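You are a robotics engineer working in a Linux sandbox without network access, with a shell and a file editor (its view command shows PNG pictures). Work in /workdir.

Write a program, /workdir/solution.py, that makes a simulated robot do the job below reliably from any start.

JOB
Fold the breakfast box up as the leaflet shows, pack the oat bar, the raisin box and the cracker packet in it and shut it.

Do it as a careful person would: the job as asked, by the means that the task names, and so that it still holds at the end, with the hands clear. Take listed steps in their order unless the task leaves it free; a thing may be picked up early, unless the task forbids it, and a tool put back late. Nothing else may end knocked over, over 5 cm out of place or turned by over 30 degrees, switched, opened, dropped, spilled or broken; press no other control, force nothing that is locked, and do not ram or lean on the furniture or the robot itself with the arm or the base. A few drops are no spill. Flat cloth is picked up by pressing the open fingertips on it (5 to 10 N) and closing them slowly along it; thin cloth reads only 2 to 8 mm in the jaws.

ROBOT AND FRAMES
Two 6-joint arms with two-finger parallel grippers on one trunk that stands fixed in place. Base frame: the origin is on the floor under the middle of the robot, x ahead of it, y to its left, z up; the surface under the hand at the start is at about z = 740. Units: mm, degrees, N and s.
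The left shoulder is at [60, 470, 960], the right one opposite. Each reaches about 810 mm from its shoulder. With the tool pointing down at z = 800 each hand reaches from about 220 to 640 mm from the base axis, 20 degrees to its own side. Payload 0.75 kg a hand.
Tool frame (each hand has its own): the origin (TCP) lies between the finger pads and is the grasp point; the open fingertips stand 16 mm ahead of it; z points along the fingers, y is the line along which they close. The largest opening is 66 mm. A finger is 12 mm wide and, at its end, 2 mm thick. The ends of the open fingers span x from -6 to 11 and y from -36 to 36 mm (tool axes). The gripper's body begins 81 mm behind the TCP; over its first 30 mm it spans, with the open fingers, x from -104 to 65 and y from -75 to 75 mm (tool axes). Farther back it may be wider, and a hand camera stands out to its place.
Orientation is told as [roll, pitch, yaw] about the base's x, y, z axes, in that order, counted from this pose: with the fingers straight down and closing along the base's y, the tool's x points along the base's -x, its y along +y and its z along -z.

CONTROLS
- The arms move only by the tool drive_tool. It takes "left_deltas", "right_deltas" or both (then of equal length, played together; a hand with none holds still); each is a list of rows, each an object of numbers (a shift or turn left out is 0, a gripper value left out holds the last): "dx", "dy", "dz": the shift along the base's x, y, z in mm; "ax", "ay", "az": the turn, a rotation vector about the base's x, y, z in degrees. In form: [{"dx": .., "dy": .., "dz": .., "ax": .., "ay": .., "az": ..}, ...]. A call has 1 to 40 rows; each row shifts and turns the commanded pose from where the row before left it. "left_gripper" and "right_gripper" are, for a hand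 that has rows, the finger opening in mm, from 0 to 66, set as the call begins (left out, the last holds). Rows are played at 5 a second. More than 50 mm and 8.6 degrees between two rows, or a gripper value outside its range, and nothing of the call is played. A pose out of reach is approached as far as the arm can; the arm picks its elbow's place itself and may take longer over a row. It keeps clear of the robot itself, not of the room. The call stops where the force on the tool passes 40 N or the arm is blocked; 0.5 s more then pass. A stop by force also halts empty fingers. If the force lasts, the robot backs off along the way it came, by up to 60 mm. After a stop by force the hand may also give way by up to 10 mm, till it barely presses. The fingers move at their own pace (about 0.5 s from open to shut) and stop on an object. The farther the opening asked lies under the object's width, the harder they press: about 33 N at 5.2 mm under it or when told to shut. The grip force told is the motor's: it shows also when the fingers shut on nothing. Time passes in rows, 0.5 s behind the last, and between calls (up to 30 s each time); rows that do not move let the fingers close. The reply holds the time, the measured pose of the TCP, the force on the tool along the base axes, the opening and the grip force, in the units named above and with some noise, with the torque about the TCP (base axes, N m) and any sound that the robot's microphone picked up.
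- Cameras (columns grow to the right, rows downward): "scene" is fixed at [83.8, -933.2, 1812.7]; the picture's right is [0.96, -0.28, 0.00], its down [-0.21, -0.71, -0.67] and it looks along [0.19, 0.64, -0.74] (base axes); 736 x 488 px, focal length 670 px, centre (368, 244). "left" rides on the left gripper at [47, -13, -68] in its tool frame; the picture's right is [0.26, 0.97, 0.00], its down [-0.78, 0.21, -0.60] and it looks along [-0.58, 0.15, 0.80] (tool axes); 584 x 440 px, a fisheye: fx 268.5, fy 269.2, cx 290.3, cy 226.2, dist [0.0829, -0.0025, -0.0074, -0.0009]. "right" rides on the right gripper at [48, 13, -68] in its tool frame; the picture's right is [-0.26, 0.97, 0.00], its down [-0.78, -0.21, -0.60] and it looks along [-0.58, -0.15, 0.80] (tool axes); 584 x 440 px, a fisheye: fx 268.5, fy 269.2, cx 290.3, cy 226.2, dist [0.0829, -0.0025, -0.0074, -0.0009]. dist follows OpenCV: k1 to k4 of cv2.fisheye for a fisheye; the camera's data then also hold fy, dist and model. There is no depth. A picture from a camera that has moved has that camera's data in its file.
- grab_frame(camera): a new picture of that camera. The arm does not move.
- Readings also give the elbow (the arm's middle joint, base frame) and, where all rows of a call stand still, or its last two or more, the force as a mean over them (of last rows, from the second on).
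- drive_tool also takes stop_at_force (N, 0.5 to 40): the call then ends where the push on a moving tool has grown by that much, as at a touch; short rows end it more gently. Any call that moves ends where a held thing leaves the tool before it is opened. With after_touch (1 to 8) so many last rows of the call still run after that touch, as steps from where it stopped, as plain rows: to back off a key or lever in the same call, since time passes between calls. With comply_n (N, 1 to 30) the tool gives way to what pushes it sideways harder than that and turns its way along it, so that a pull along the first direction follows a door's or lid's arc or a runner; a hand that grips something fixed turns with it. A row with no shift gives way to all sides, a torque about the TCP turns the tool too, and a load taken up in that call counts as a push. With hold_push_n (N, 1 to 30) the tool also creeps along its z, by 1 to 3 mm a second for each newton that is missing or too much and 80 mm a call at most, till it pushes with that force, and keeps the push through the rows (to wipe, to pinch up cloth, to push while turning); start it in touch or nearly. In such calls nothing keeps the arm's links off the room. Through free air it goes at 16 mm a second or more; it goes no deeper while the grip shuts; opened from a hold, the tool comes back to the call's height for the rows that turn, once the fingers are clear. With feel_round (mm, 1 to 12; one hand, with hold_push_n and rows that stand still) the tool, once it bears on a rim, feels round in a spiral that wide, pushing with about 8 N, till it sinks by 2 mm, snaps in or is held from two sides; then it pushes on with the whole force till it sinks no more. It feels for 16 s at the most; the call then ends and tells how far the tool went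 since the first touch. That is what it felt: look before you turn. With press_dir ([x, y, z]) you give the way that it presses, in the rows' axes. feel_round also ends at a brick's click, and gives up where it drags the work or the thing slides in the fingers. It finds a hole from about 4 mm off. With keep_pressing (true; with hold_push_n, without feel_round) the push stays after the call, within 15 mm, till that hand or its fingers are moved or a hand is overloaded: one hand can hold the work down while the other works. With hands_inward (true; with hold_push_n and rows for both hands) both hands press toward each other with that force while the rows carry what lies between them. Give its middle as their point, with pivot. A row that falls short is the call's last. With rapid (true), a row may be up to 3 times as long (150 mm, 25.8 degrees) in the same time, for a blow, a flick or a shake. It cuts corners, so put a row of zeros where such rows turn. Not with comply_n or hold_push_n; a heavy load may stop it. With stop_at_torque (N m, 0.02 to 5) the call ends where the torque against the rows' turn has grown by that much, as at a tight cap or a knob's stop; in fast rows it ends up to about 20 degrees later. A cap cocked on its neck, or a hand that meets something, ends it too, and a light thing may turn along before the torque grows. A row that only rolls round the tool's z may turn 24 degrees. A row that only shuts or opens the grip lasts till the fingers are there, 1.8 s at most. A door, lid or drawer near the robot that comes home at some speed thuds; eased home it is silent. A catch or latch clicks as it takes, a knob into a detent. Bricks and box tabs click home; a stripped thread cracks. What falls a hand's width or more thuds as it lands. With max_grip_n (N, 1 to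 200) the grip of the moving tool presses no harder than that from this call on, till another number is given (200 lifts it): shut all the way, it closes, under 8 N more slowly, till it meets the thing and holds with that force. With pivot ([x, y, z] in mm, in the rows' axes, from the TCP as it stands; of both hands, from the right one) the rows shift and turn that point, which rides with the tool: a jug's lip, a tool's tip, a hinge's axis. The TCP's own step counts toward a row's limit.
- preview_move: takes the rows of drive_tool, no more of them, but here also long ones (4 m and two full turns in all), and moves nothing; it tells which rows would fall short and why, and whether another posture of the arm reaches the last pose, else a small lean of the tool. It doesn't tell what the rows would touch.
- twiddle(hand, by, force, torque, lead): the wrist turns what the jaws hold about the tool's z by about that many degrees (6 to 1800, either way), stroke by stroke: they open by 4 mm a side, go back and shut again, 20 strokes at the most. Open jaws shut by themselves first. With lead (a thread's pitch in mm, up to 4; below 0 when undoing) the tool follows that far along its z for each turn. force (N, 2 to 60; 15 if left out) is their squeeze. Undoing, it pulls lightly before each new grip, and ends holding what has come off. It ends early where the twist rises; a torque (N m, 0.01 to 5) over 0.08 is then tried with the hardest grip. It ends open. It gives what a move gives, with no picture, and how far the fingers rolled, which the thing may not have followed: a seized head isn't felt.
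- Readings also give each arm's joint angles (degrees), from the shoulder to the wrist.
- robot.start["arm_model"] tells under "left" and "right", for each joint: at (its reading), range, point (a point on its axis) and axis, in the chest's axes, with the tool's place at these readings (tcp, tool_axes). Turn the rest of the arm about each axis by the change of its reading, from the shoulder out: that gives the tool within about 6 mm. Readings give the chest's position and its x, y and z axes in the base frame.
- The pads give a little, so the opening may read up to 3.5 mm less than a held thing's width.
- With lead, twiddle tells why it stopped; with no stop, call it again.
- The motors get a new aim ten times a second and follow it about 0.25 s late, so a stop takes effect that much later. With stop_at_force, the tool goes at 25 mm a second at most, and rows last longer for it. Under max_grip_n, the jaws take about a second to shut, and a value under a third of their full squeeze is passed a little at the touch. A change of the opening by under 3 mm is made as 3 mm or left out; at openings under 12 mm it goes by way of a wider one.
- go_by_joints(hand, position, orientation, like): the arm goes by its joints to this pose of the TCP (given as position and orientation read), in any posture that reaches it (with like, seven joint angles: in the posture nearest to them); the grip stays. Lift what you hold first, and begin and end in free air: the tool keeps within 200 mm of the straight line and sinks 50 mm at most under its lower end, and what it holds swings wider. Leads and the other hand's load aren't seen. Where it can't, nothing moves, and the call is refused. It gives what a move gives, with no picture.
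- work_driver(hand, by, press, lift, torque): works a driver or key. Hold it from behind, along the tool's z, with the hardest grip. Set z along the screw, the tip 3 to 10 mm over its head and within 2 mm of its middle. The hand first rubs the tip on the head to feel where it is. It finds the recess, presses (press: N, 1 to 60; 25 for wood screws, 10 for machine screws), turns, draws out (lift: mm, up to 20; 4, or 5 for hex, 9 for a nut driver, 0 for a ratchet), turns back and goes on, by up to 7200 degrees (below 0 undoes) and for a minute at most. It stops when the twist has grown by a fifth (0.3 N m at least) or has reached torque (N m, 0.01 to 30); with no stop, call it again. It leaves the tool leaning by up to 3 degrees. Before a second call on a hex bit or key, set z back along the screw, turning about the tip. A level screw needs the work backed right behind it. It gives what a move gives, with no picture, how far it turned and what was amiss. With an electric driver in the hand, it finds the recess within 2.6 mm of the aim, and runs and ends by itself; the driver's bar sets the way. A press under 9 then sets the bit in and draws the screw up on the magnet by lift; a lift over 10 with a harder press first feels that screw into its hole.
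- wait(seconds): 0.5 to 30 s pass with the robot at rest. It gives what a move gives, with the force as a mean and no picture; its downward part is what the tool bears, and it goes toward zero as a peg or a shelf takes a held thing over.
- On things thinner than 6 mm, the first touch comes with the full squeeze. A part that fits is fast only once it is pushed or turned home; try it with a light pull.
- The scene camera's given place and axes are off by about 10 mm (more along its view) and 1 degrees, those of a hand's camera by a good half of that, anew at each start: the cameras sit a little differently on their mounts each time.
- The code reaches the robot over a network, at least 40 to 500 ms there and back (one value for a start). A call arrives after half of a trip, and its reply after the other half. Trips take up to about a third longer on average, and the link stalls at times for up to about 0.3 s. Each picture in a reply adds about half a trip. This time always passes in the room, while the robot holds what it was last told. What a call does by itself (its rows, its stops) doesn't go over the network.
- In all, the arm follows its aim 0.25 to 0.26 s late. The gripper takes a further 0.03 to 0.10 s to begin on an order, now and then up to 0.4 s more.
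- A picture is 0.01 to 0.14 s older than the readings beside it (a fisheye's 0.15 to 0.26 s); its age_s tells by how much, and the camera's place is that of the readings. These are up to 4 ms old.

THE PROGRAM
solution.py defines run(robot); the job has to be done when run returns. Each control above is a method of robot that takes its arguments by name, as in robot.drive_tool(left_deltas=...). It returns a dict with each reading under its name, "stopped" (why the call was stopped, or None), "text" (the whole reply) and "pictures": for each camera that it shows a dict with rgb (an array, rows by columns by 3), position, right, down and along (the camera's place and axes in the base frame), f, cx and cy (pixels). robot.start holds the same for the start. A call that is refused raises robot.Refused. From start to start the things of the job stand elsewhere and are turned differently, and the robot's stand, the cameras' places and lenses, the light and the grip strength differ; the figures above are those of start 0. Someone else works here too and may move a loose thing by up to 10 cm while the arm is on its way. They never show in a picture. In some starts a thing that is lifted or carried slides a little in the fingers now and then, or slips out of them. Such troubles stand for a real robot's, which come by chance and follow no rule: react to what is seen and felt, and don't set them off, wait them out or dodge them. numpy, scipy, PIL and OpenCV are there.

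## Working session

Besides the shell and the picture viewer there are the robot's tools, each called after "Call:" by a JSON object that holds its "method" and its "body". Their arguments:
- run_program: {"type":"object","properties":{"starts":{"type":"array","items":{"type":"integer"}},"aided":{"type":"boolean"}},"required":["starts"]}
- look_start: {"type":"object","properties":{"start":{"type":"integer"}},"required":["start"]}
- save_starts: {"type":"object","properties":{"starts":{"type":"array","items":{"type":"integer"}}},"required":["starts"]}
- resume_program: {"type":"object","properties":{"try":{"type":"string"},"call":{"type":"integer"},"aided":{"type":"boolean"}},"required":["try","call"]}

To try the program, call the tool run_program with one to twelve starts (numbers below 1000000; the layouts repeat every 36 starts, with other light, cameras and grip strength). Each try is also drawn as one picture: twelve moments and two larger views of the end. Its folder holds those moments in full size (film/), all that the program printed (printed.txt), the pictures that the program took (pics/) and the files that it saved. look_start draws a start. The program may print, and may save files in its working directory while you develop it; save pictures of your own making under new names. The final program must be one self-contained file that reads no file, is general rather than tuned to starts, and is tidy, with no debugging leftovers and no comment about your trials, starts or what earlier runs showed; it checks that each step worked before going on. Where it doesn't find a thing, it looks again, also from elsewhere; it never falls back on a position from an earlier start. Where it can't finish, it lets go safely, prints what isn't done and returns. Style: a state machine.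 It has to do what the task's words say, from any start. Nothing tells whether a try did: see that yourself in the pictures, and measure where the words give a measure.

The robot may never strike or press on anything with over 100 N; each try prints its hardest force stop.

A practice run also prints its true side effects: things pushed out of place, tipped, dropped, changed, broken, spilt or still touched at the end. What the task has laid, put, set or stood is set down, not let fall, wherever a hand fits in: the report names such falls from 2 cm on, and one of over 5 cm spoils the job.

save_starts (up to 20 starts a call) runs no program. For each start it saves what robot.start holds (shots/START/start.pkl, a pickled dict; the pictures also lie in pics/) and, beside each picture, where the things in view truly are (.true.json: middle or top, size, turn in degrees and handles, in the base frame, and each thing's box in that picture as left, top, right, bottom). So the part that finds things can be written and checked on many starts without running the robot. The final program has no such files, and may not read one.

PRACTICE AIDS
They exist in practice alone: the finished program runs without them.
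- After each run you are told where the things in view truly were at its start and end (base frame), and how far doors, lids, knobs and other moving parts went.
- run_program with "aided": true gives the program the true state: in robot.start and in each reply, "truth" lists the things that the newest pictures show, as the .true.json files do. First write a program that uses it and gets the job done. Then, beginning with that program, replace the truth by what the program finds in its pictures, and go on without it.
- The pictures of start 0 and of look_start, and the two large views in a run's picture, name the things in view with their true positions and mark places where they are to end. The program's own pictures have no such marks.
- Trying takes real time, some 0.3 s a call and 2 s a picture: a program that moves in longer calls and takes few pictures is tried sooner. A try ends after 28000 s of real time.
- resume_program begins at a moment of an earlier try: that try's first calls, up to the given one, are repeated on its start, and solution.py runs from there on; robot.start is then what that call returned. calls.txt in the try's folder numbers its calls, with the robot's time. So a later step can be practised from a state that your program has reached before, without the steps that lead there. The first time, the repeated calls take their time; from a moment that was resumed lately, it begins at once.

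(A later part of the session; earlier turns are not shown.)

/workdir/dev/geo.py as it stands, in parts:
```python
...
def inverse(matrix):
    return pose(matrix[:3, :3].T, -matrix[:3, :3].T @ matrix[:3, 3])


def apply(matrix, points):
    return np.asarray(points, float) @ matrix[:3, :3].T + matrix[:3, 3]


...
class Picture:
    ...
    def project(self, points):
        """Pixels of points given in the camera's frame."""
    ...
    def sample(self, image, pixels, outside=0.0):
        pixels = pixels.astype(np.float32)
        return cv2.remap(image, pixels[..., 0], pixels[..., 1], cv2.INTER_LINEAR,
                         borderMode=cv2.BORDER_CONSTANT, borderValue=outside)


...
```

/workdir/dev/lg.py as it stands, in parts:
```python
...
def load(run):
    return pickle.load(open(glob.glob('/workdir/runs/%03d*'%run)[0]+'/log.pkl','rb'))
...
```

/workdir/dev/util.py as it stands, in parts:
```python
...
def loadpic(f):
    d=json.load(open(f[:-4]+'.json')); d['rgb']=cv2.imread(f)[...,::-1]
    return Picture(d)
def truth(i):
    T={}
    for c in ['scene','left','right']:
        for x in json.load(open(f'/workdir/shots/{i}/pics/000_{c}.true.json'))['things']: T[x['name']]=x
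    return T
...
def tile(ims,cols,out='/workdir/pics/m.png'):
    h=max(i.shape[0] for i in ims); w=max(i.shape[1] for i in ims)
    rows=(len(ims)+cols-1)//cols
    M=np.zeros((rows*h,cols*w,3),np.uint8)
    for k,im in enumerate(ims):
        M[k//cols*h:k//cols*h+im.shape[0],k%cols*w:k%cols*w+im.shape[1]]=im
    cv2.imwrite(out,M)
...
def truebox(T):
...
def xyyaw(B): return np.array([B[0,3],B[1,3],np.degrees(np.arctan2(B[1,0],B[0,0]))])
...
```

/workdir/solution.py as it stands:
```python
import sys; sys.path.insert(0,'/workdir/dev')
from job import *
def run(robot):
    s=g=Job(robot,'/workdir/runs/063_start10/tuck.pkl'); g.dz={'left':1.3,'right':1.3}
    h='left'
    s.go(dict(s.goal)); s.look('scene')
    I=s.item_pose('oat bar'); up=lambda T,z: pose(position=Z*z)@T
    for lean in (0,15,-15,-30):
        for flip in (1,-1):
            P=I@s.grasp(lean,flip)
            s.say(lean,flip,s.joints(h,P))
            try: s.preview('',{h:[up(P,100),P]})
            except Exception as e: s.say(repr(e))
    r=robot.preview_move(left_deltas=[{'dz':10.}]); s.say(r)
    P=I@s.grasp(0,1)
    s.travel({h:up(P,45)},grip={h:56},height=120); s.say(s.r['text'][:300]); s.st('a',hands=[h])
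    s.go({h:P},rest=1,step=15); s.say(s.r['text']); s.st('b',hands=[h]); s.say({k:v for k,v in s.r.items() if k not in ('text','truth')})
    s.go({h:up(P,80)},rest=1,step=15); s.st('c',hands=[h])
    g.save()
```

```bash
cd /workdir/dev; cat > t14.py <<'E'
from util import *
for i in range(20):
    T=truth(i); B=truebox(T); f=lambda p: apply(B,[*p,0])[:2].round().astype(int)
    print(i,xyyaw(B).round(),'front',f((0,170)),'dL %d'%np.linalg.norm(f((0,170))-[60,470]),'lid',f((0,-230)),'tuck',f((0,-383)),'|',*['%s %d,%d,%d'%(n[:3],*T[n]['centre'][:2],T[n]['yaw']) for n in ('oat bar','raisin box','cracker packet') if n in T],'leaf',T.get('leaflet',{}).get('centre'),T.get('leaflet',{}).get('yaw'))
print(T['leaflet'])
E
python3 t14.py; cat ../runs/021*/log.txt | head -14; cat ../runs/027*/log.txt | grep -E 'free|firm|roll|dragged' | cut -c1-120
```

```text
0 [345. -91. -24.] front [415  64] dL 539 lid [ 250 -300] tuck [ 186 -440] | oat 238,213,-72 rai 384,201,-80 cra 501,196,21 leaf None None
1 [297. -42. -21.] front [358 116] dL 462 lid [ 214 -257] tuck [ 158 -399] | oat 374,444,-178 rai 284,334,-128 cra 483,199,-101 leaf None None
2 [ 403. -248.    6.] front [384 -79] dL 637 lid [ 429 -477] tuck [ 446 -629] | oat 256,19,-67 rai 588,141,-73 cra 338,147,-64 leaf [688.0, -190.0, 873.0] -90.0
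3 [ 464. -266.    8.] front [439 -98] dL 682 lid [ 497 -494] tuck [ 519 -645] | oat 506,202,112 rai 305,15,-134 cra 364,107,-175 leaf None None
4 [ 301. -195.    7.] front [280 -26] dL 542 lid [ 329 -423] tuck [ 348 -575] | oat 253,106,101 rai 344,79,42 cra 466,225,-52 leaf None None
5 [ 337. -155.   15.] front [293   9] dL 516 lid [ 396 -377] tuck [ 435 -525] | oat 391,140,-165 rai 546,119,-85 cra 448,251,-105 leaf None None
6 [ 475. -259.   21.] front [ 413 -101] dL 671 lid [ 559 -473] tuck [ 615 -616] | oat 328,59,82 rai 482,128,49 cra 625,79,120 leaf None None
7 [ 345. -253.   13.] front [306 -87] dL 608 lid [ 396 -477] tuck [ 431 -626] | oat 371,179,144 rai 502,145,68 cra 398,76,-170 leaf [692.0, -207.0, 873.0] -79.0
8 [ 383. -159.   20.] front [324   1] dL 538 lid [ 463 -374] tuck [ 516 -518] | oat 528,174,154 rai 526,34,112 cra 361,187,11 leaf None None
9 [478.  -0.  12.] front [442 166] dL 488 lid [ 526 -225] tuck [ 559 -374] | oat 336,332,-125 rai 592,311,118 cra 447,304,-109 leaf None None
10 [335. -22.  -5.] front [350 147] dL 434 lid [ 315 -251] tuck [ 301 -404] | oat 253,392,-6 rai 420,389,81 cra 583,158,11 leaf None None
11 [ 315. -186.  -21.] front [377 -28] dL 590 lid [ 231 -400] tuck [ 175 -543] | oat 257,163,43 rai 604,107,114 cra 414,96,-106 leaf [675.0, -209.0, 873.0] -102.0
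12 [ 431. -219.  -30.] front [517 -72] dL 708 lid [ 314 -417] tuck [ 237 -549] | oat 498,162,15 rai 468,78,-36 cra 318,116,-30 leaf None None
13 [ 478. -175.   19.] front [423 -14] dL 605 lid [ 552 -393] tuck [ 601 -538] | oat 555,387,158 rai 468,212,-141 cra 613,109,-17 leaf None None
14 [341. -51.  19.] front [286 109] dL 425 lid [ 416 -269] tuck [ 466 -414] | oat 404,244,15 rai 527,162,107 cra 219,286,-151 leaf None None
15 [ 320. -187.    3.] front [312 -17] dL 548 lid [ 331 -417] tuck [ 338 -569] | oat 451,228,112 rai 300,144,-66 cra 478,47,-96 leaf None None
16 [ 474. -218.   -5.] front [488 -49] dL 672 lid [ 454 -448] tuck [ 441 -600] | oat 379,204,-15 rai 301,-3,-33 cra 620,209,81 leaf None None
17 [351.  16.  16.] front [303 179] dL 379 lid [ 416 -205] tuck [ 459 -352] | oat 242,282,119 rai 339,329,-153 cra 522,207,-14 leaf None None
18 [ 460. -187.    8.] front [436 -18] dL 616 lid [ 491 -414] tuck [ 512 -566] | oat 236,118,12 rai 403,281,119 cra 397,88,49 leaf None None
19 [306. -73.   5.] front [291  96] dL 439 lid [ 327 -302] tuck [ 341 -454] | oat 254,378,13 rai 420,226,-86 cra 455,330,-109 leaf [665.0, -170.0, 873.0] -95.0
{'name': 'leaflet', 'centre': [665.0, -170.0, 873.0], 'size': [420.0, 193.0, 265.0], 'yaw': -95.0, 'tilt': 0, 'foot_top_z': [740.0, 1005.0], 'box': [113, 253, 432, 471]}
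dragged 12 box 346,-26,-5 l tip [ 26.8 110.    6.5] err [ 5.  -2.5 -2.4] F [-7  5  4] r tip [  35.6 -239.1    3.3] err [-0.  3. -3.] F [-9 -5  9]
dragged 13 box 375,-44,-2 l tip [54.2 92.6  6.2] err [ 5.2 -4.2 -2.8] F [-9  7  8] r tip [  81.6 -253.4    3.4] err [ 1.6  3.2 -2.9] F [-9 -4  8]
dragged 19 box 382,-48,-2 l tip [  7.2 119.5   6.6] err [ 3.  -1.9 -2.3] F [-7  5  5] r tip [  10.7 -234.4    3.5] err [ 1.7 -0.9 -2.8] F [-6 -4  3]
dragged 20 box 393,-53,-1 l tip [ 17.3 113.2   6.1] err [ 4.7 -1.1 -2.8] F [-8 10 10] r tip [  26.7 -236.9    3.2] err [-0.1  3.3 -3.1] F [-12  -5  14]
MARK placed call 23 t 38.4
squeeze 28 box 392,-52,-1 side- 0.2 r tip [-117.9  -42.6    2.6] err [-0.4 -2.5 -0.5] F [-2 -3 23]
       right w 53.9 16.5
STOP stopped in row 5 (right hand): the force on the tool passed its limit at 40 N (the readings are from after the stop); the commanded pose is now the measured one
roll 29 box 395,-53,-1 side- 37.6 r tip [-113.5  -43.    18.4] err [0. 0. 0.] F [6 7 3]
       right w 44.2 8.8
squeeze 35 box 397,-52,-1 side- 15.4 r tip [-118.3  -41.6    2.9] err [-0.7 -1.5 -0.2] F [-1 -3 21]
       right w 46.2 12.5
roll 36 box 399,-50,-2 side- 58.9 r tip [-110.8  -40.3   18.8] err [-5.4 -0.1  0.2] F [-9 -9 20]
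       right w 42.0 4.2
roll 31 box 396,-52,-1 side- 9.1 r tip [-111.   -41.5   15.8] err [-1.7 -1.4 -3.7] F [-6 -7 13]
roll 38 box 399,-52,-1 side- 49.6 r tip [-111.1  -42.1   19.4] err [-2.7 -1.8 -1.7] F [ -7 -10  21]
firm 50 box 405,-51,-1 side- 160.7 bear- -77.0 r tip [-34.1 -34.8  16.2] err [-5.9  5.7  1.6] F [-14  -9  26]
free 52 box 403,-50,-1 side- 87.4 bear- -38.1 l tip [37.9 -6.5 25. ] err [-2.   3.3 -8.8] F [ 7 -8 -5] r tip [-82.2 -41.
dragged 58 box 397,-52,-1 l tip [-10.  123.8   6.4] err [ 4.9  1.8 -2.5] F [ 9 -5 -1] r tip [ -10.3 -234.6    3.4] err [
dragged 59 box 390,-53,-1 l tip [-18.6 122.9   6. ] err [11.1  4.  -3. ] F [10 -4  3] r tip [ -16.6 -236.     3.3] err [
dragged 65 box 385,-55,-1 l tip [ -3.5 125.9   6.2] err [ 3.4  1.8 -2.7] F [ 9 -5 -1] r tip [  -5.7 -231.5    3.3] err [
dragged 66 box 382,-55,0 l tip [ -6.8 125.6   6.1] err [ 6.9  2.4 -2.8] F [ 9 -4  1] r tip [  -8.7 -232.1    3.3] err [ 
roll 76 box 378,-56,-1 side+ 10.2 r tip [107.7 -82.9  16.2] err [-2.4 -2.8 -3.8] F [ 6  7 14]
roll 85 box 370,-60,-2 side+ 52.5 r tip [108.8 -82.9  18.9] err [ 0.3 -2.9 -2.2] F [ 9  8 17]
firm 97 box 361,-69,-3 side+ 160.8 bear+ -77.5 r tip [ 35.5 -77.2  16.2] err [ 7.9 -1.7  7.1] F [ 0 -6 30]
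free 99 box 361,-67,-3 side+ 88.0 bear+ -38.5 l tip [-41.6 -43.8  32. ] err [-1.5  1.1 -1.9] F [  7 -12  -4] r tip [ 81.
```

```bash
cd /workdir; for r in 037 038 039 040 041 042 043 044 045; do echo "== $r $(grep -h 'Job(robot' runs/${r}_*/solution.py | sed 's/.*runs\///; s/pkl.*//') $(grep -hE '^\s+(g|s)\.(break_top|inner|top2|curl|lift|roll)' runs/${r}_*/solution.py | cut -c1-150)"; done; c(){ cat runs/$1_*/log.txt | grep -v ' w 0.0' | grep -v '^$' | sed -z 's/\n       \(left\|right\) w/ W/g' | sed 's/  */ /g; s/\[ /[/g; s/ \]/]/g; s/ err.*F \[/ F[/' | cut -c1-170; }; c 037 | tail -32; c 043; c 046 | head -8
```

```text
== 037 036_start10/placed. 
== 038 037_start10/nipped.         g.top2(); g.look('left'); g.mark('topped')
        g.inner2(); g.look('left'); g.mark('front')
== 039 037_start10/nipped.         g.break_top(); g.look('left'); g.mark('topped')
        g.inner2(); g.look('left'); g.mark('front')
== 040 039_start10/topped.         g.inner2(); g.look('left'); g.mark('front')
== 041 039_start10/topped.         g.inner2(); g.look('left'); g.mark('front')
== 042 041_start10/pinched. 
== 043 039_start10/topped.         g.inner3(); g.look('left'); g.mark('front')
== 044 043_start10/pinched. 
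== 045 043_start10/pinched. 
hold 120 box 378,-51,-1 l tip [-1.4 47.8 4.] F[1 1 3]
start 121 box 378,-51,-1 bear- -37.3 side- 86.7 r tip [-141.3 -114.6 22.6] F[2 1 3]
0 122 box 378,-51,-1 bear- 1.8 side- 86.5 r tip [-111.9 -135. 22.1] F[-5 -4 2]
135 123 box 378,-51,-1 bear- 135.7 side- 86.0 r tip [-97.5 -78.7 21.5] F[-2 -4 4]
pinch 124 box 378,-51,-1 bear- 169.1 side- 91.3 r tip [-91.6 -59.8 21.3] F[-2 -2 3]
free 125 box 379,-51,-1 bear- 88.7 side- 87.7 r tip [-69.2 -68.3 76.8] F[5 7 -4]
start 126 box 379,-51,-1 bear+ -37.4 side+ 87.7 r tip [138.4 -114.3 22.9] F[-5 -2 4]
0 127 box 379,-51,-1 bear+ -0.4 side+ 87.0 r tip [111.4 -134.5 23.6] F[10 5 -4]
135 128 box 379,-51,-1 bear+ 138.5 side+ 86.7 r tip [98.3 -80.2 22.8] F[-9 -7 2]
pinch 129 box 379,-51,-1 bear+ 166.5 side+ 91.1 r tip [90.7 -62. 23.2] F[-3 -4 2]
free 130 box 379,-51,-2 bear+ 88.7 side+ 88.3 r tip [68.5 -68.2 76.4] F[8 6 -4]
MARK bears call 132 t 238.3
hold 136 box 378,-50,-1 l tip [-140. 112.9 74.3] F[-4 -5 20]
start 137 box 378,-50,-1 fear- -37.8 side- 87.7 l tip [-140.6 112.7 23.7] F[0 -2 3]
0 138 box 378,-50,-1 fear- -0.7 side- 86.4 l tip [-111.1 133.7 22.8] F[-5 5 4]
135 139 box 378,-50,-1 fear- 129.3 side- 84.7 l tip [-95.4 80.1 23.1] F[-4 7 2]
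pinch 140 box 378,-50,-1 fear- 163.8 side- 91.1 l tip [-89.6 63.7 21.4] F[-5 7 3]
free 141 box 378,-50,-1 fear- 86.3 side- 88.1 l tip [-70.4 69.9 77.1] F[4 -6 -4]
start 142 box 378,-50,-1 fear+ -38.2 side+ 87.9 l tip [142.3 114.4 26.4] F[1 0 3]
0 143 box 378,-50,-1 fear+ 5.1 side+ 82.4 l tip [112.3 135.4 24.7] F[13 -8 -4]
135 144 box 378,-50,-1 fear+ 129.7 side+ 85.8 l tip [99.6 80.3 23.6] F[-11 10 2]
pinch 145 box 378,-50,-1 fear+ 164.7 side+ 86.7 l tip [94.9 67.3 22.9] F[-7 9 2]
free 146 box 378,-50,-1 fear+ 87.2 side+ 88.7 l tip [68.4 68.5 76.2] F[11 -9 -4]
MARK fears call 148 t 268.9
squeeze 154 box 377,-50,-1 inner -0.2 l tip [-0.7 174.9 3.7] F[-5 5 19] W 51.1 15.4
roll 155 box 377,-50,-1 inner 29.3 top 13.0 l tip [-0.7 168. 19.1] F[-7 9 20] W 49.2 14.9
n1 157 box 376,-51,-2 top 0.2 inner 8.9 front -0.0 fear+ 87.1 fear- 86.0
MARK nipped call 157 t 292.3
in 174 box 375,-50,-1 front 83.3 top 65.1 inner 15.2 fear+ 89.0 side+ 88.4 l tip [1.3 91.5 50.] F[-6 6 4]
down 175 box 375,-50,-1 front 90.5 top 97.6 inner 27.5 fear+ 90.1 side+ 90.0 l tip [1.7 87.1 30.] F[-5 8 6]
low 176 box 375,-50,-1 front 90.5 top 97.9 inner 53.6 fear+ 90.0 side+ 90.0 l tip [-0.4 90.7 17.1] F[-7 8 4]
MARK low call 176 t 328.0
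pinch 177 box 376,-50,-1 tilt1 front 90.5 top 69.0 inner 111.0 fear+ 90.0 side+ 90.0 l tip [0.4 98.1 21.7] F[10 -15 -3] W 12.3 20.9
[]
MARK pinched call 177 t 329.8
wait 178 box 376,-50,-1 tilt1 front 90.5 top 68.9 inner 111.1 fear+ 90.0 side+ 90.0 l tip [0.5 98.1 22.] F[9 -14 -1] W 12.2 20.6
roll 179 box 376,-50,-1 front 90.4 top 68.5 inner 111.5 fear+ 89.9 side+ 90.0 l tip [0.8 97.7 18.7] F[9 -14 -4] W 9.2 21.2
[]
roll 180 box 376,-50,-1 front 90.1 top 68.0 inner 112.0 fear+ 89.7 side+ 90.0 l tip [1. 97. 18.3] F[7 -9 -1] W 8.4 21.2
[]
ease 181 box 376,-50,-1 front 90.1 top 68.0 inner 111.9 fear+ 89.7 side+ 90.0 l tip [1. 97.1 18.4] F[5 -6 -4] W 8.8 7.8
[]
open 182 box 376,-50,-1 front 88.0 top 67.7 inner 92.4 fear+ 89.5 side+ 89.9 l tip [0.5 95.7 18.7] F[8 -9 -3]
[]
free 183 box 373,-44,0 front 51.8 top 51.9 inner 65.9 fear+ 87.3 side+ 89.6 l tip [-1.8 98.5 90.9] F[1 -2 -5]
MARK front call 184 t 340.4
a 178 box 376,-49,-1 front 90.0 top 69.0 inner 111.1 fear+ (90.0) side+ 90.0 l tip [0.3 96.3 18.] F[8 -10 4] W 8.4 20.6
c 179 box 375,-49,-1 front 90.5 top 80.2 inner 100.3 fear+ (90.0) side+ 90.0 l tip [0.3 98.3 17.2] F[-6 9 14] W 12.4 20.9
heard: click, click
open 180 box 375,-49,-1 front 89.5 top 79.7 inner 99.3 fear+ (90.0) side+ 90.0 l tip [-0.4 96.2 17.4] F[10 -10 -5]
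free 181 box 376,-46,-1 front 89.5 top 79.7 inner 99.3 fear+ (90.0) side+ 90.0 l tip [-2. 96.5 91.3] F[1 -1 -5]
MARK locked call 183 t 340.3
squeeze d=19 188 box 376,-46,-1 wing- 0.0 r tip [-104.6 -263.8 2.] F[-3 -2 25] W 58.3 16.4
roll w51 189 box 379,-44,-360 wing- 24.6 r tip [-93. -263.4 13.5] F[-7 -3 3]
```

```bash
cd /workdir; c(){ cat runs/$1_*/log.txt | grep -v ' w 0.0' | grep -v '^$' | sed -z 's/\n       \(left\|right\) w/ W/g' | sed 's/  */ /g; s/\[ /[/g; s/ \]/]/g; s/ err.*F \[/ F[/' | cut -c1-150; }; c 039 | head -11; c 044 | head; c 045 | head; tail -n +6 runs/044*/solution.py | cut -c1-170;  tail -n +6 runs/045*/solution.py | cut -c1-170
```

```text
hold 161 box 376,-51,-2 front 0.0 top 0.2 inner 8.9 l tip [0.6 189.8 15.5] F[-3 -4 20]
wedge 162 box 376,-51,-2 front 14.4 top 8.5 inner 20.1 l tip [3.6 142.3 32.] F[-7 9 1]
up 163 box 376,-51,-2 front 72.2 top 3.1 inner 11.7 l tip [5.5 96.6 57.4] F[-7 11 3]
near 164 box 376,-51,-2 front 69.4 top 2.3 inner 11.5 l tip [5.1 113.1 51.4] F[8 -7 -2]
pinch 165 box 376,-51,-1 front 73.2 top 0.5 inner 8.9 l tip [4.8 114.3 51.6] F[1 1 1] W 2.4 21.0
fold 166 box 375,-50,-1 front 48.7 top 17.1 inner 20.9 l tip [3.1 134. 41.6] F[-4 6 5] W 3.1 21.0
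fold 167 box 375,-50,-1 front 7.2 top 83.2 inner 21.6 l tip [3.4 148.1 12.3] F[-3 6 5] W 3.3 20.8
back 168 box 375,-50,-1 front 33.3 top 58.4 inner 14.5 l tip [2.5 140.6 32.2] F[1 -1 0] W 2.5 20.8
open 169 box 375,-50,-1 front 29.1 top 42.0 inner 11.4 l tip [1. 139.3 33.] F[4 -5 -4]
free 170 box 375,-50,-1 front 29.0 top 41.9 inner 11.5 l tip [0.9 126.2 112.9] F[8 -11 -1]
MARK topped call 171 t 317.9
a 178 box 376,-50,-1 tilt1 front 90.5 top 69.9 inner 110.2 fear+ 90.0 side+ 90.0 l tip [1.2 97.1 22.1] F[-9 13 5] W 12.4 21.1
[] ['stopped', 'text', 'time_s', 'chest position', 'chest axes', 'truth', 'pictures']
FAIL Unreachable(('left', array([[-1. , 0. , 0. , 381.1],
 [0. , 0.9, 0.4, 44.9],
 [-0. , 0.4, -0.9, 773.1],
 [0. , 0. , 0. , 1.]]), None))
a 178 box 376,-49,-1 front 90.0 top 68.8 inner 111.2 fear+ (90.0) side+ 90.0 l tip [0.1 96.2 18.1] F[8 -11 -1] W 8.4 21.1
[]
b 179 box 376,-49,-1 front 90.0 top 68.9 inner 111.1 fear+ (90.0) side+ 90.0 l tip [0.5 96.4 18.4] F[4 -5 15] W 8.4 20.9
[]
c 180 box 376,-49,-1 front 90.5 top 79.9 inner 100.5 fear+ (90.0) side+ 90.0 l tip [0.9 96.9 17.7] F[-4 8 14] W 10.0 21.2
['heard: click, click']
d 181 box 376,-49,-1 front 90.5 top 80.0 inner 100.5 fear+ (90.0) side+ 90.0 l tip [0.9 99.1 16.8] F[-6 9 12] W 15.3 21.5
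[]
e 183 box 376,-49,-1 front 90.4 top 80.0 inner 100.5 fear+ (90.0) side+ 90.0 l tip [0.2 96.7 14.6] F[9 -11 8] W 8.8 21.0
[]
    def st(t): s.st(t,*N,hands=[h]); s.say([l for l in s.r['text'].split('\n') if 'sound' in l or 'click' in l],list(k for k in s.r if 'left' not in k and 'right' not in 
    try:
        s.go({h:P(93,16,-15,12,-1)},rest=2,push={h:-3*Z}); st('a')
        s.go({h:P(93,14,-25,18,-1)},rest=2,push={h:-5*Z}); st('b')
        s.go({h:P(93,13,-30,22,-1)},rest=2,push={h:-8*Z}); st('c')
        g.look('left')
        s.go({h:P(93,12,-15,14,-1)},rest=2,push={h:-12*Z}); st('d')
        s.go({h:P(93,10,0,9,-1)},rest=2,push={h:-16*Z}); st('e')
        s.go({h:P(93,10,0,9,-1)},rest=6,max_grip_n=8); st('f')
        s.go({h:[P(98,13,0,0,0)]},grip={h:30},rest=2,push={h:0*Z}); st('open')
        s.go({h:[P(98,22,0,0,0),P(98,90,0,0,0)]},grip={h:60}); st('free')
        g.look('left')
    except (Unreachable,AssertionError) as e: g.say('FAIL',repr(e))
    g.save()
    def st(t): s.st(t,*N,hands=[h]); s.say([l for l in s.r['text'].split('\n') if 'sound' in l or 'click' in l])
    try:
        s.go({h:P(93,15,0,9,-1)},rest=2,push={h:-3*Z}); st('a')
        s.go({h:P(93,13,0,9,-1)},rest=2,push={h:-12*Z}); st('b')
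        s.go({h:P(93,13,-10,12,-1)},rest=2,push={h:-12*Z}); st('c')
        s.go({h:P(93,13,-19,16,-1)},rest=2,push={h:-12*Z}); st('d')
        g.look('left')
        s.go({h:P(93,12,-5,10,-1)},rest=2,push={h:-16*Z}); st('e')
        s.go({h:P(93,10,0,9,-1)},rest=6,max_grip_n=8); st('f')
        s.go({h:[P(98,13,0,0,0)]},grip={h:30},rest=2,push={h:0*Z}); st('open')
        s.go({h:[P(98,22,0,0,0),P(98,90,0,0,0)]},grip={h:60}); st('free')
        g.look('left')
    except (Unreachable,AssertionError) as e: g.say('FAIL',repr(e))
    g.save()
```

```bash
cd /workdir/dev; cat > t15.py <<'E'
from util import *
ims=[]
for i in range(20):
    p=loadpic(f'/workdir/shots/{i}/pics/000_left.png')
    for t in json.load(open(f'/workdir/shots/{i}/pics/000_left.true.json'))['things']:
        if t['name'] in ('oat bar','raisin box','cracker packet'):
            l,u,r,d=t['box']; cx,cy=(l+r)//2,(u+d)//2
            if 60<cx<524 and 50<cy<300:
                ims.append(cv2.resize(p.rgb[cy-50:cy+50,cx-60:cx+60,::-1].copy(),None,fx=1.6,fy=1.6,interpolation=cv2.INTER_CUBIC))
print(len(ims)); tile(ims[:40],8)
E
python3 t15.py
```

```text
Traceback (most recent call last):
  File "/workdir/dev/t15.py", line 7, in <module>
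    l,u,r,d=t['box']; cx,cy=(l+r)//2,(u+d)//2
            ~^^^^^^^
KeyError: 'box'
```

View /workdir/pics/m.png

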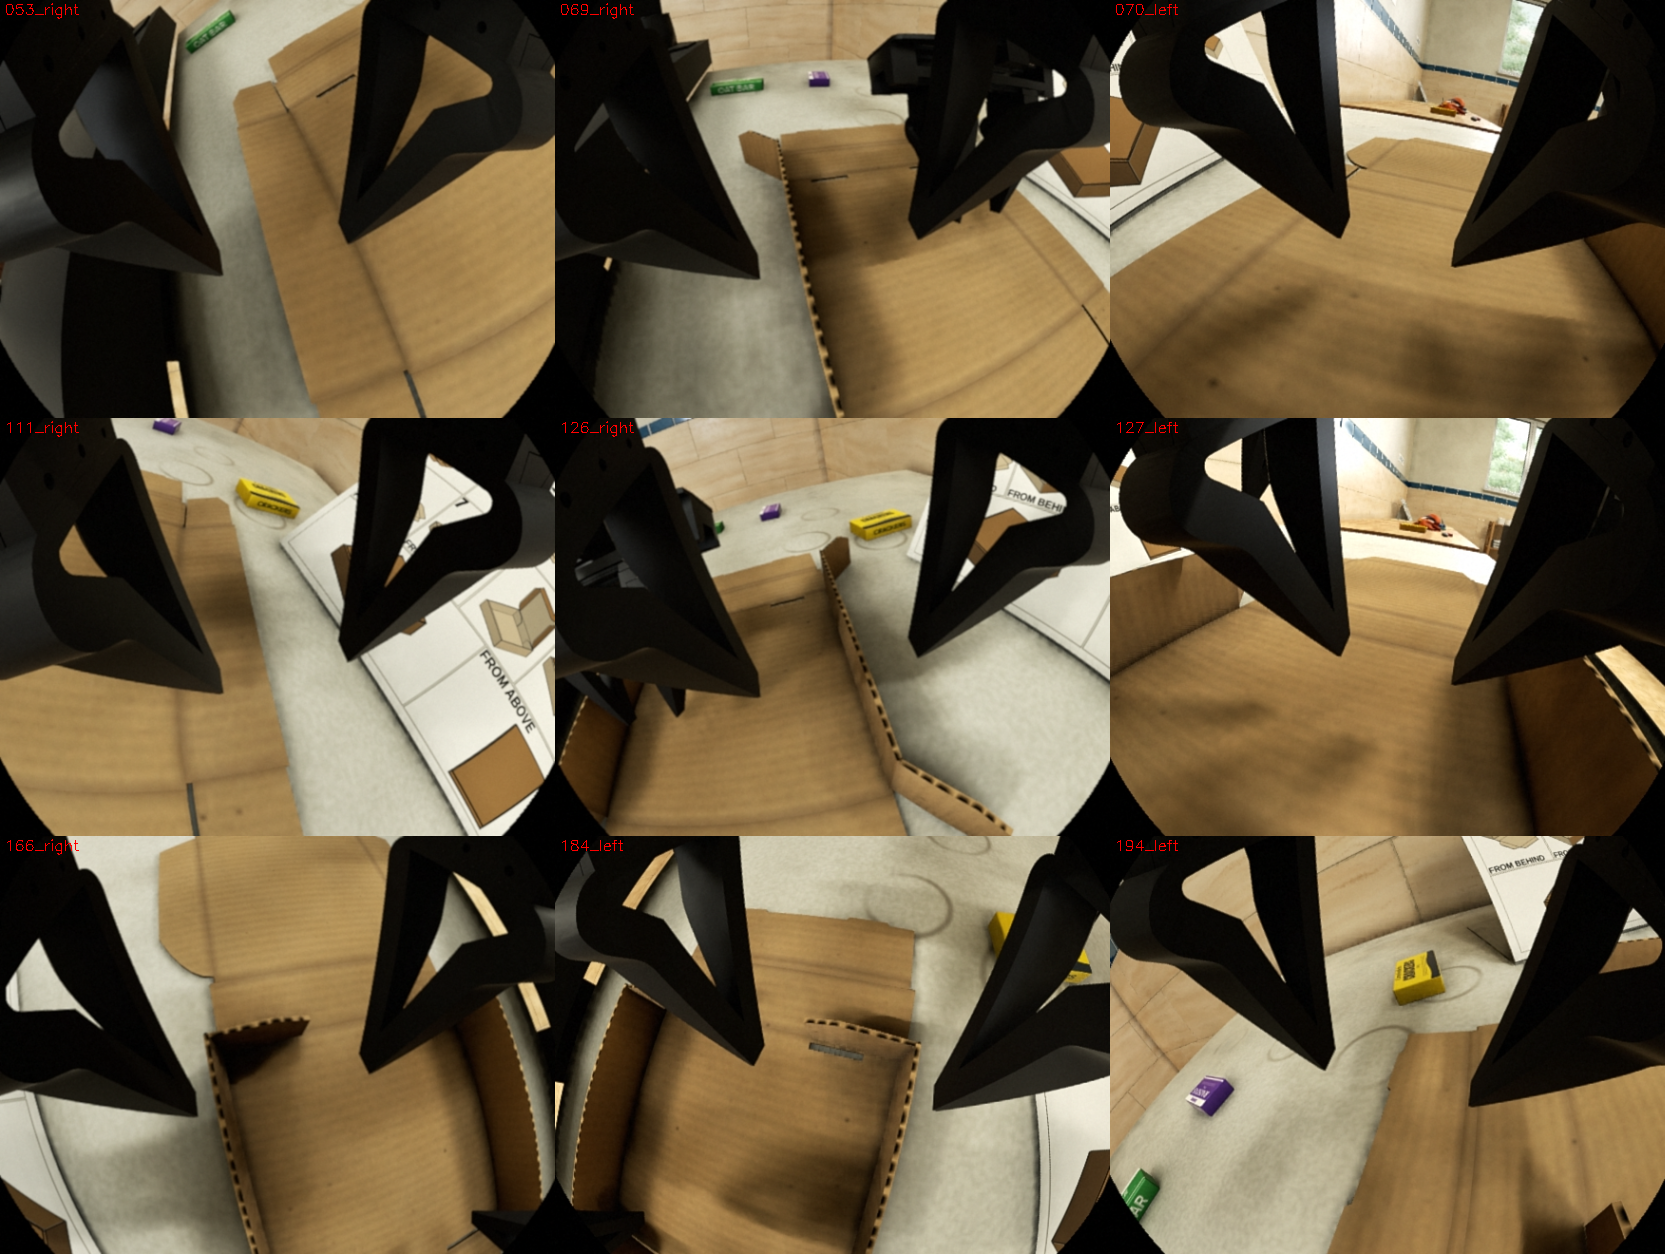

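```bash
cd /workdir/dev; sed -i "s/in ('oat bar','raisin box','cracker packet'):/in ('oat bar','raisin box','cracker packet') and 'box' in t:/" t15.py; python3 t15.py
```

```text
47
```

View /workdir/pics/m.png

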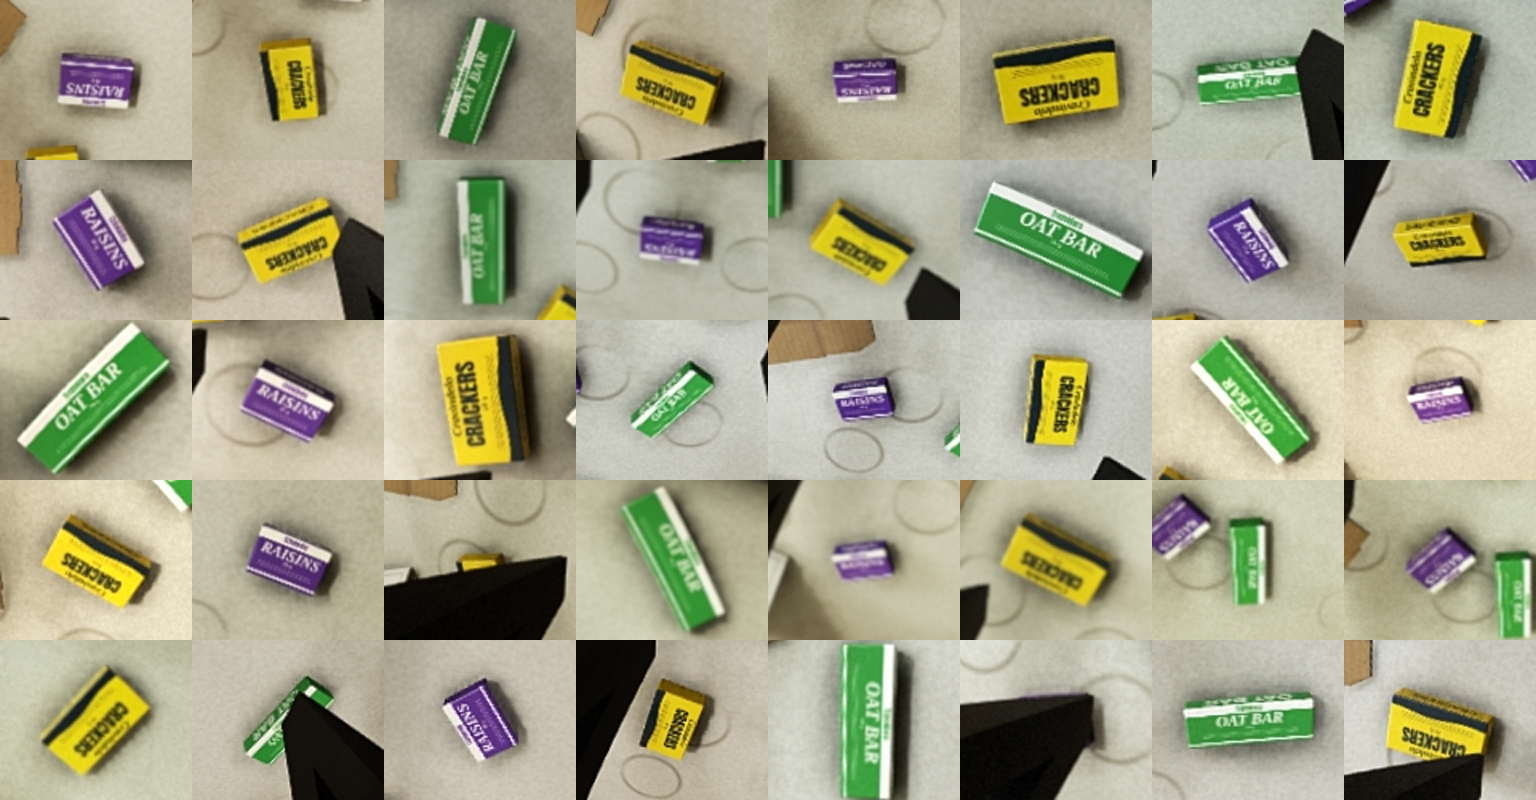

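```bash
cd /workdir/dev; cat > t16.py <<'E'
from util import *
import matplotlib
E
python3 t16.py 2>&1 | tail -1; cat > t16.py <<'E'
from util import *
H=np.zeros((600,900,3),np.float32); H2=H.copy()
for i in range(20):
  for c in ('left','right'):
    p=loadpic(f'/workdir/shots/{i}/pics/000_{c}.png')
    s=cv2.GaussianBlur(p.rgb.astype(np.float32),(0,0),1.0)+4; L=np.log(s); a=L[...,0]-L[...,1]; b=L[...,1]-L[...,2]
    ok=s.max(2)>45
    pale=(s.mean(2)>0.6*np.percentile(s.mean(2),95))&(abs(a)<.15)&(abs(b)<.3)
    a0,b0=np.median(a[pale]),np.median(b[pale])
    print('%.2f,%.2f'%(a0,b0),end=' ')
    for M,(da,db) in ((H,(0,0)),(H2,(a0,b0))):
        x=((b[ok]-db+1.2)*200).astype(int).clip(0,899); y=((a[ok]-da+1.6)*200).astype(int).clip(0,599)
        np.add.at(M,(y,x),1)
out=[]
for M in (H,H2):
    im=(np.log1p(M)/6*255).clip(0,255).astype(np.uint8)
    for v in np.arange(-1,3.3,.5): cv2.line(im,(int((v+1.2)*200),0),(int((v+1.2)*200),599),(0,0,160),1); cv2.putText(im,'%.1f'%v,(int((v+1.2)*200),12),0,.4,(0,255,255))
    for v in np.arange(-1.5,1.3,.25): cv2.line(im,(0,int((v+1.6)*200)),(899,int((v+1.6)*200)),(0,0,160),1); cv2.putText(im,'%.2f'%v,(0,int((v+1.6)*200)),0,.4,(0,255,255))
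    out.append(im)
tile(out,2)
E
python3 t16.py
```

```text
ModuleNotFoundError: No module named 'matplotlib'
0.04,0.16 0.00,0.10 0.04,0.14 0.04,0.09 0.02,0.15 0.03,0.11 -0.02,0.11 -0.00,0.06 0.05,0.13 0.03,0.09 -0.00,0.10 0.01,0.07 0.00,0.07 -0.01,0.02 0.04,0.13 0.06,0.11 -0.00,0.06 -0.01,0.03 0.05,0.15 0.04,0.13 0.04,0.17 0.02,0.11 0.02,0.16 0.03,0.11 0.00,0.16 0.03,0.11 0.05,0.11 0.02,0.07 0.01,0.09 0.01,0.07 0.02,0.07 0.06,0.08 0.01,0.16 0.00,0.12 0.03,0.13 0.02,0.09 0.04,0.08 -0.00,0.04 0.00,0.05 -0.03,0.03 
```

View /workdir/pics/m.png

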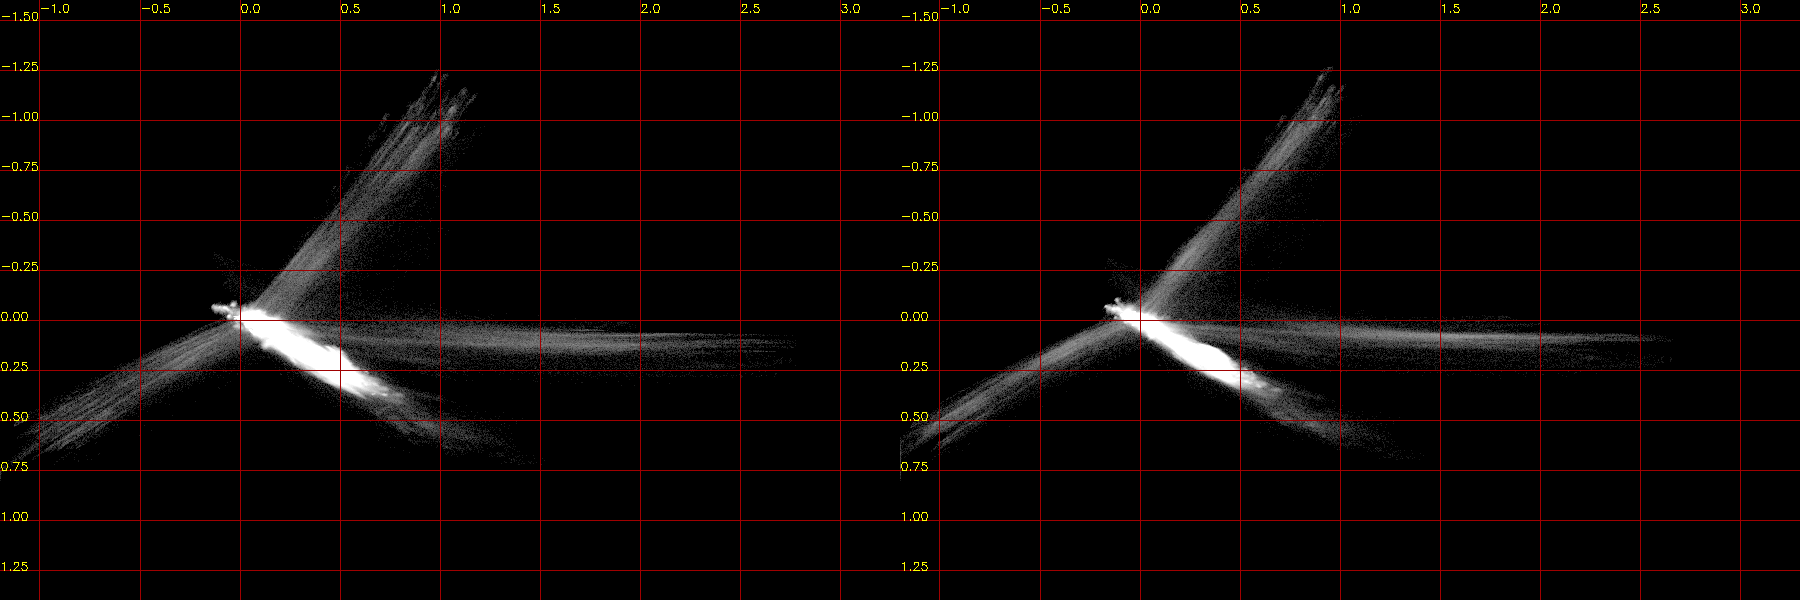

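```bash
cd /workdir/dev; cat > t17.py <<'E'
from util import *
ims=[]
xs=np.arange(1000,0,-4.); ys=np.arange(900,-750,-4.)
G=np.stack([*np.meshgrid(xs,ys,indexing='ij'),np.full((len(xs),len(ys)),TABLE)],-1)
for i in range(20):
    out=np.zeros((len(xs),len(ys),3),np.uint8)
    for c in ('scene','right','left'):
        p=loadpic(f'/workdir/shots/{i}/pics/000_{c}.png'); L=apply(inverse(p.told),G); px=p.project(L)
        im=p.sample(p.rgb[...,::-1].copy(),px,0); ok=(im.max(2)>60)&(out.max(2)<=60)&(L[...,2]>0)
        out[ok]=im[ok]
    for y in (0,300,400,500): cv2.line(out,(int((900-y)/4),0),(int((900-y)/4),249),(0,0,255) if y==400 else (255,0,0),1)
    for x in (200,600): cv2.line(out,(0,int((1000-x)/4)),(412,int((1000-x)/4)),(255,0,0),1)
    cv2.putText(out,str(i),(3,14),0,.5,(0,0,255),2); ims.append(out)
tile(ims,4)
E
python3 t17.py
```

```text
(no output)
```

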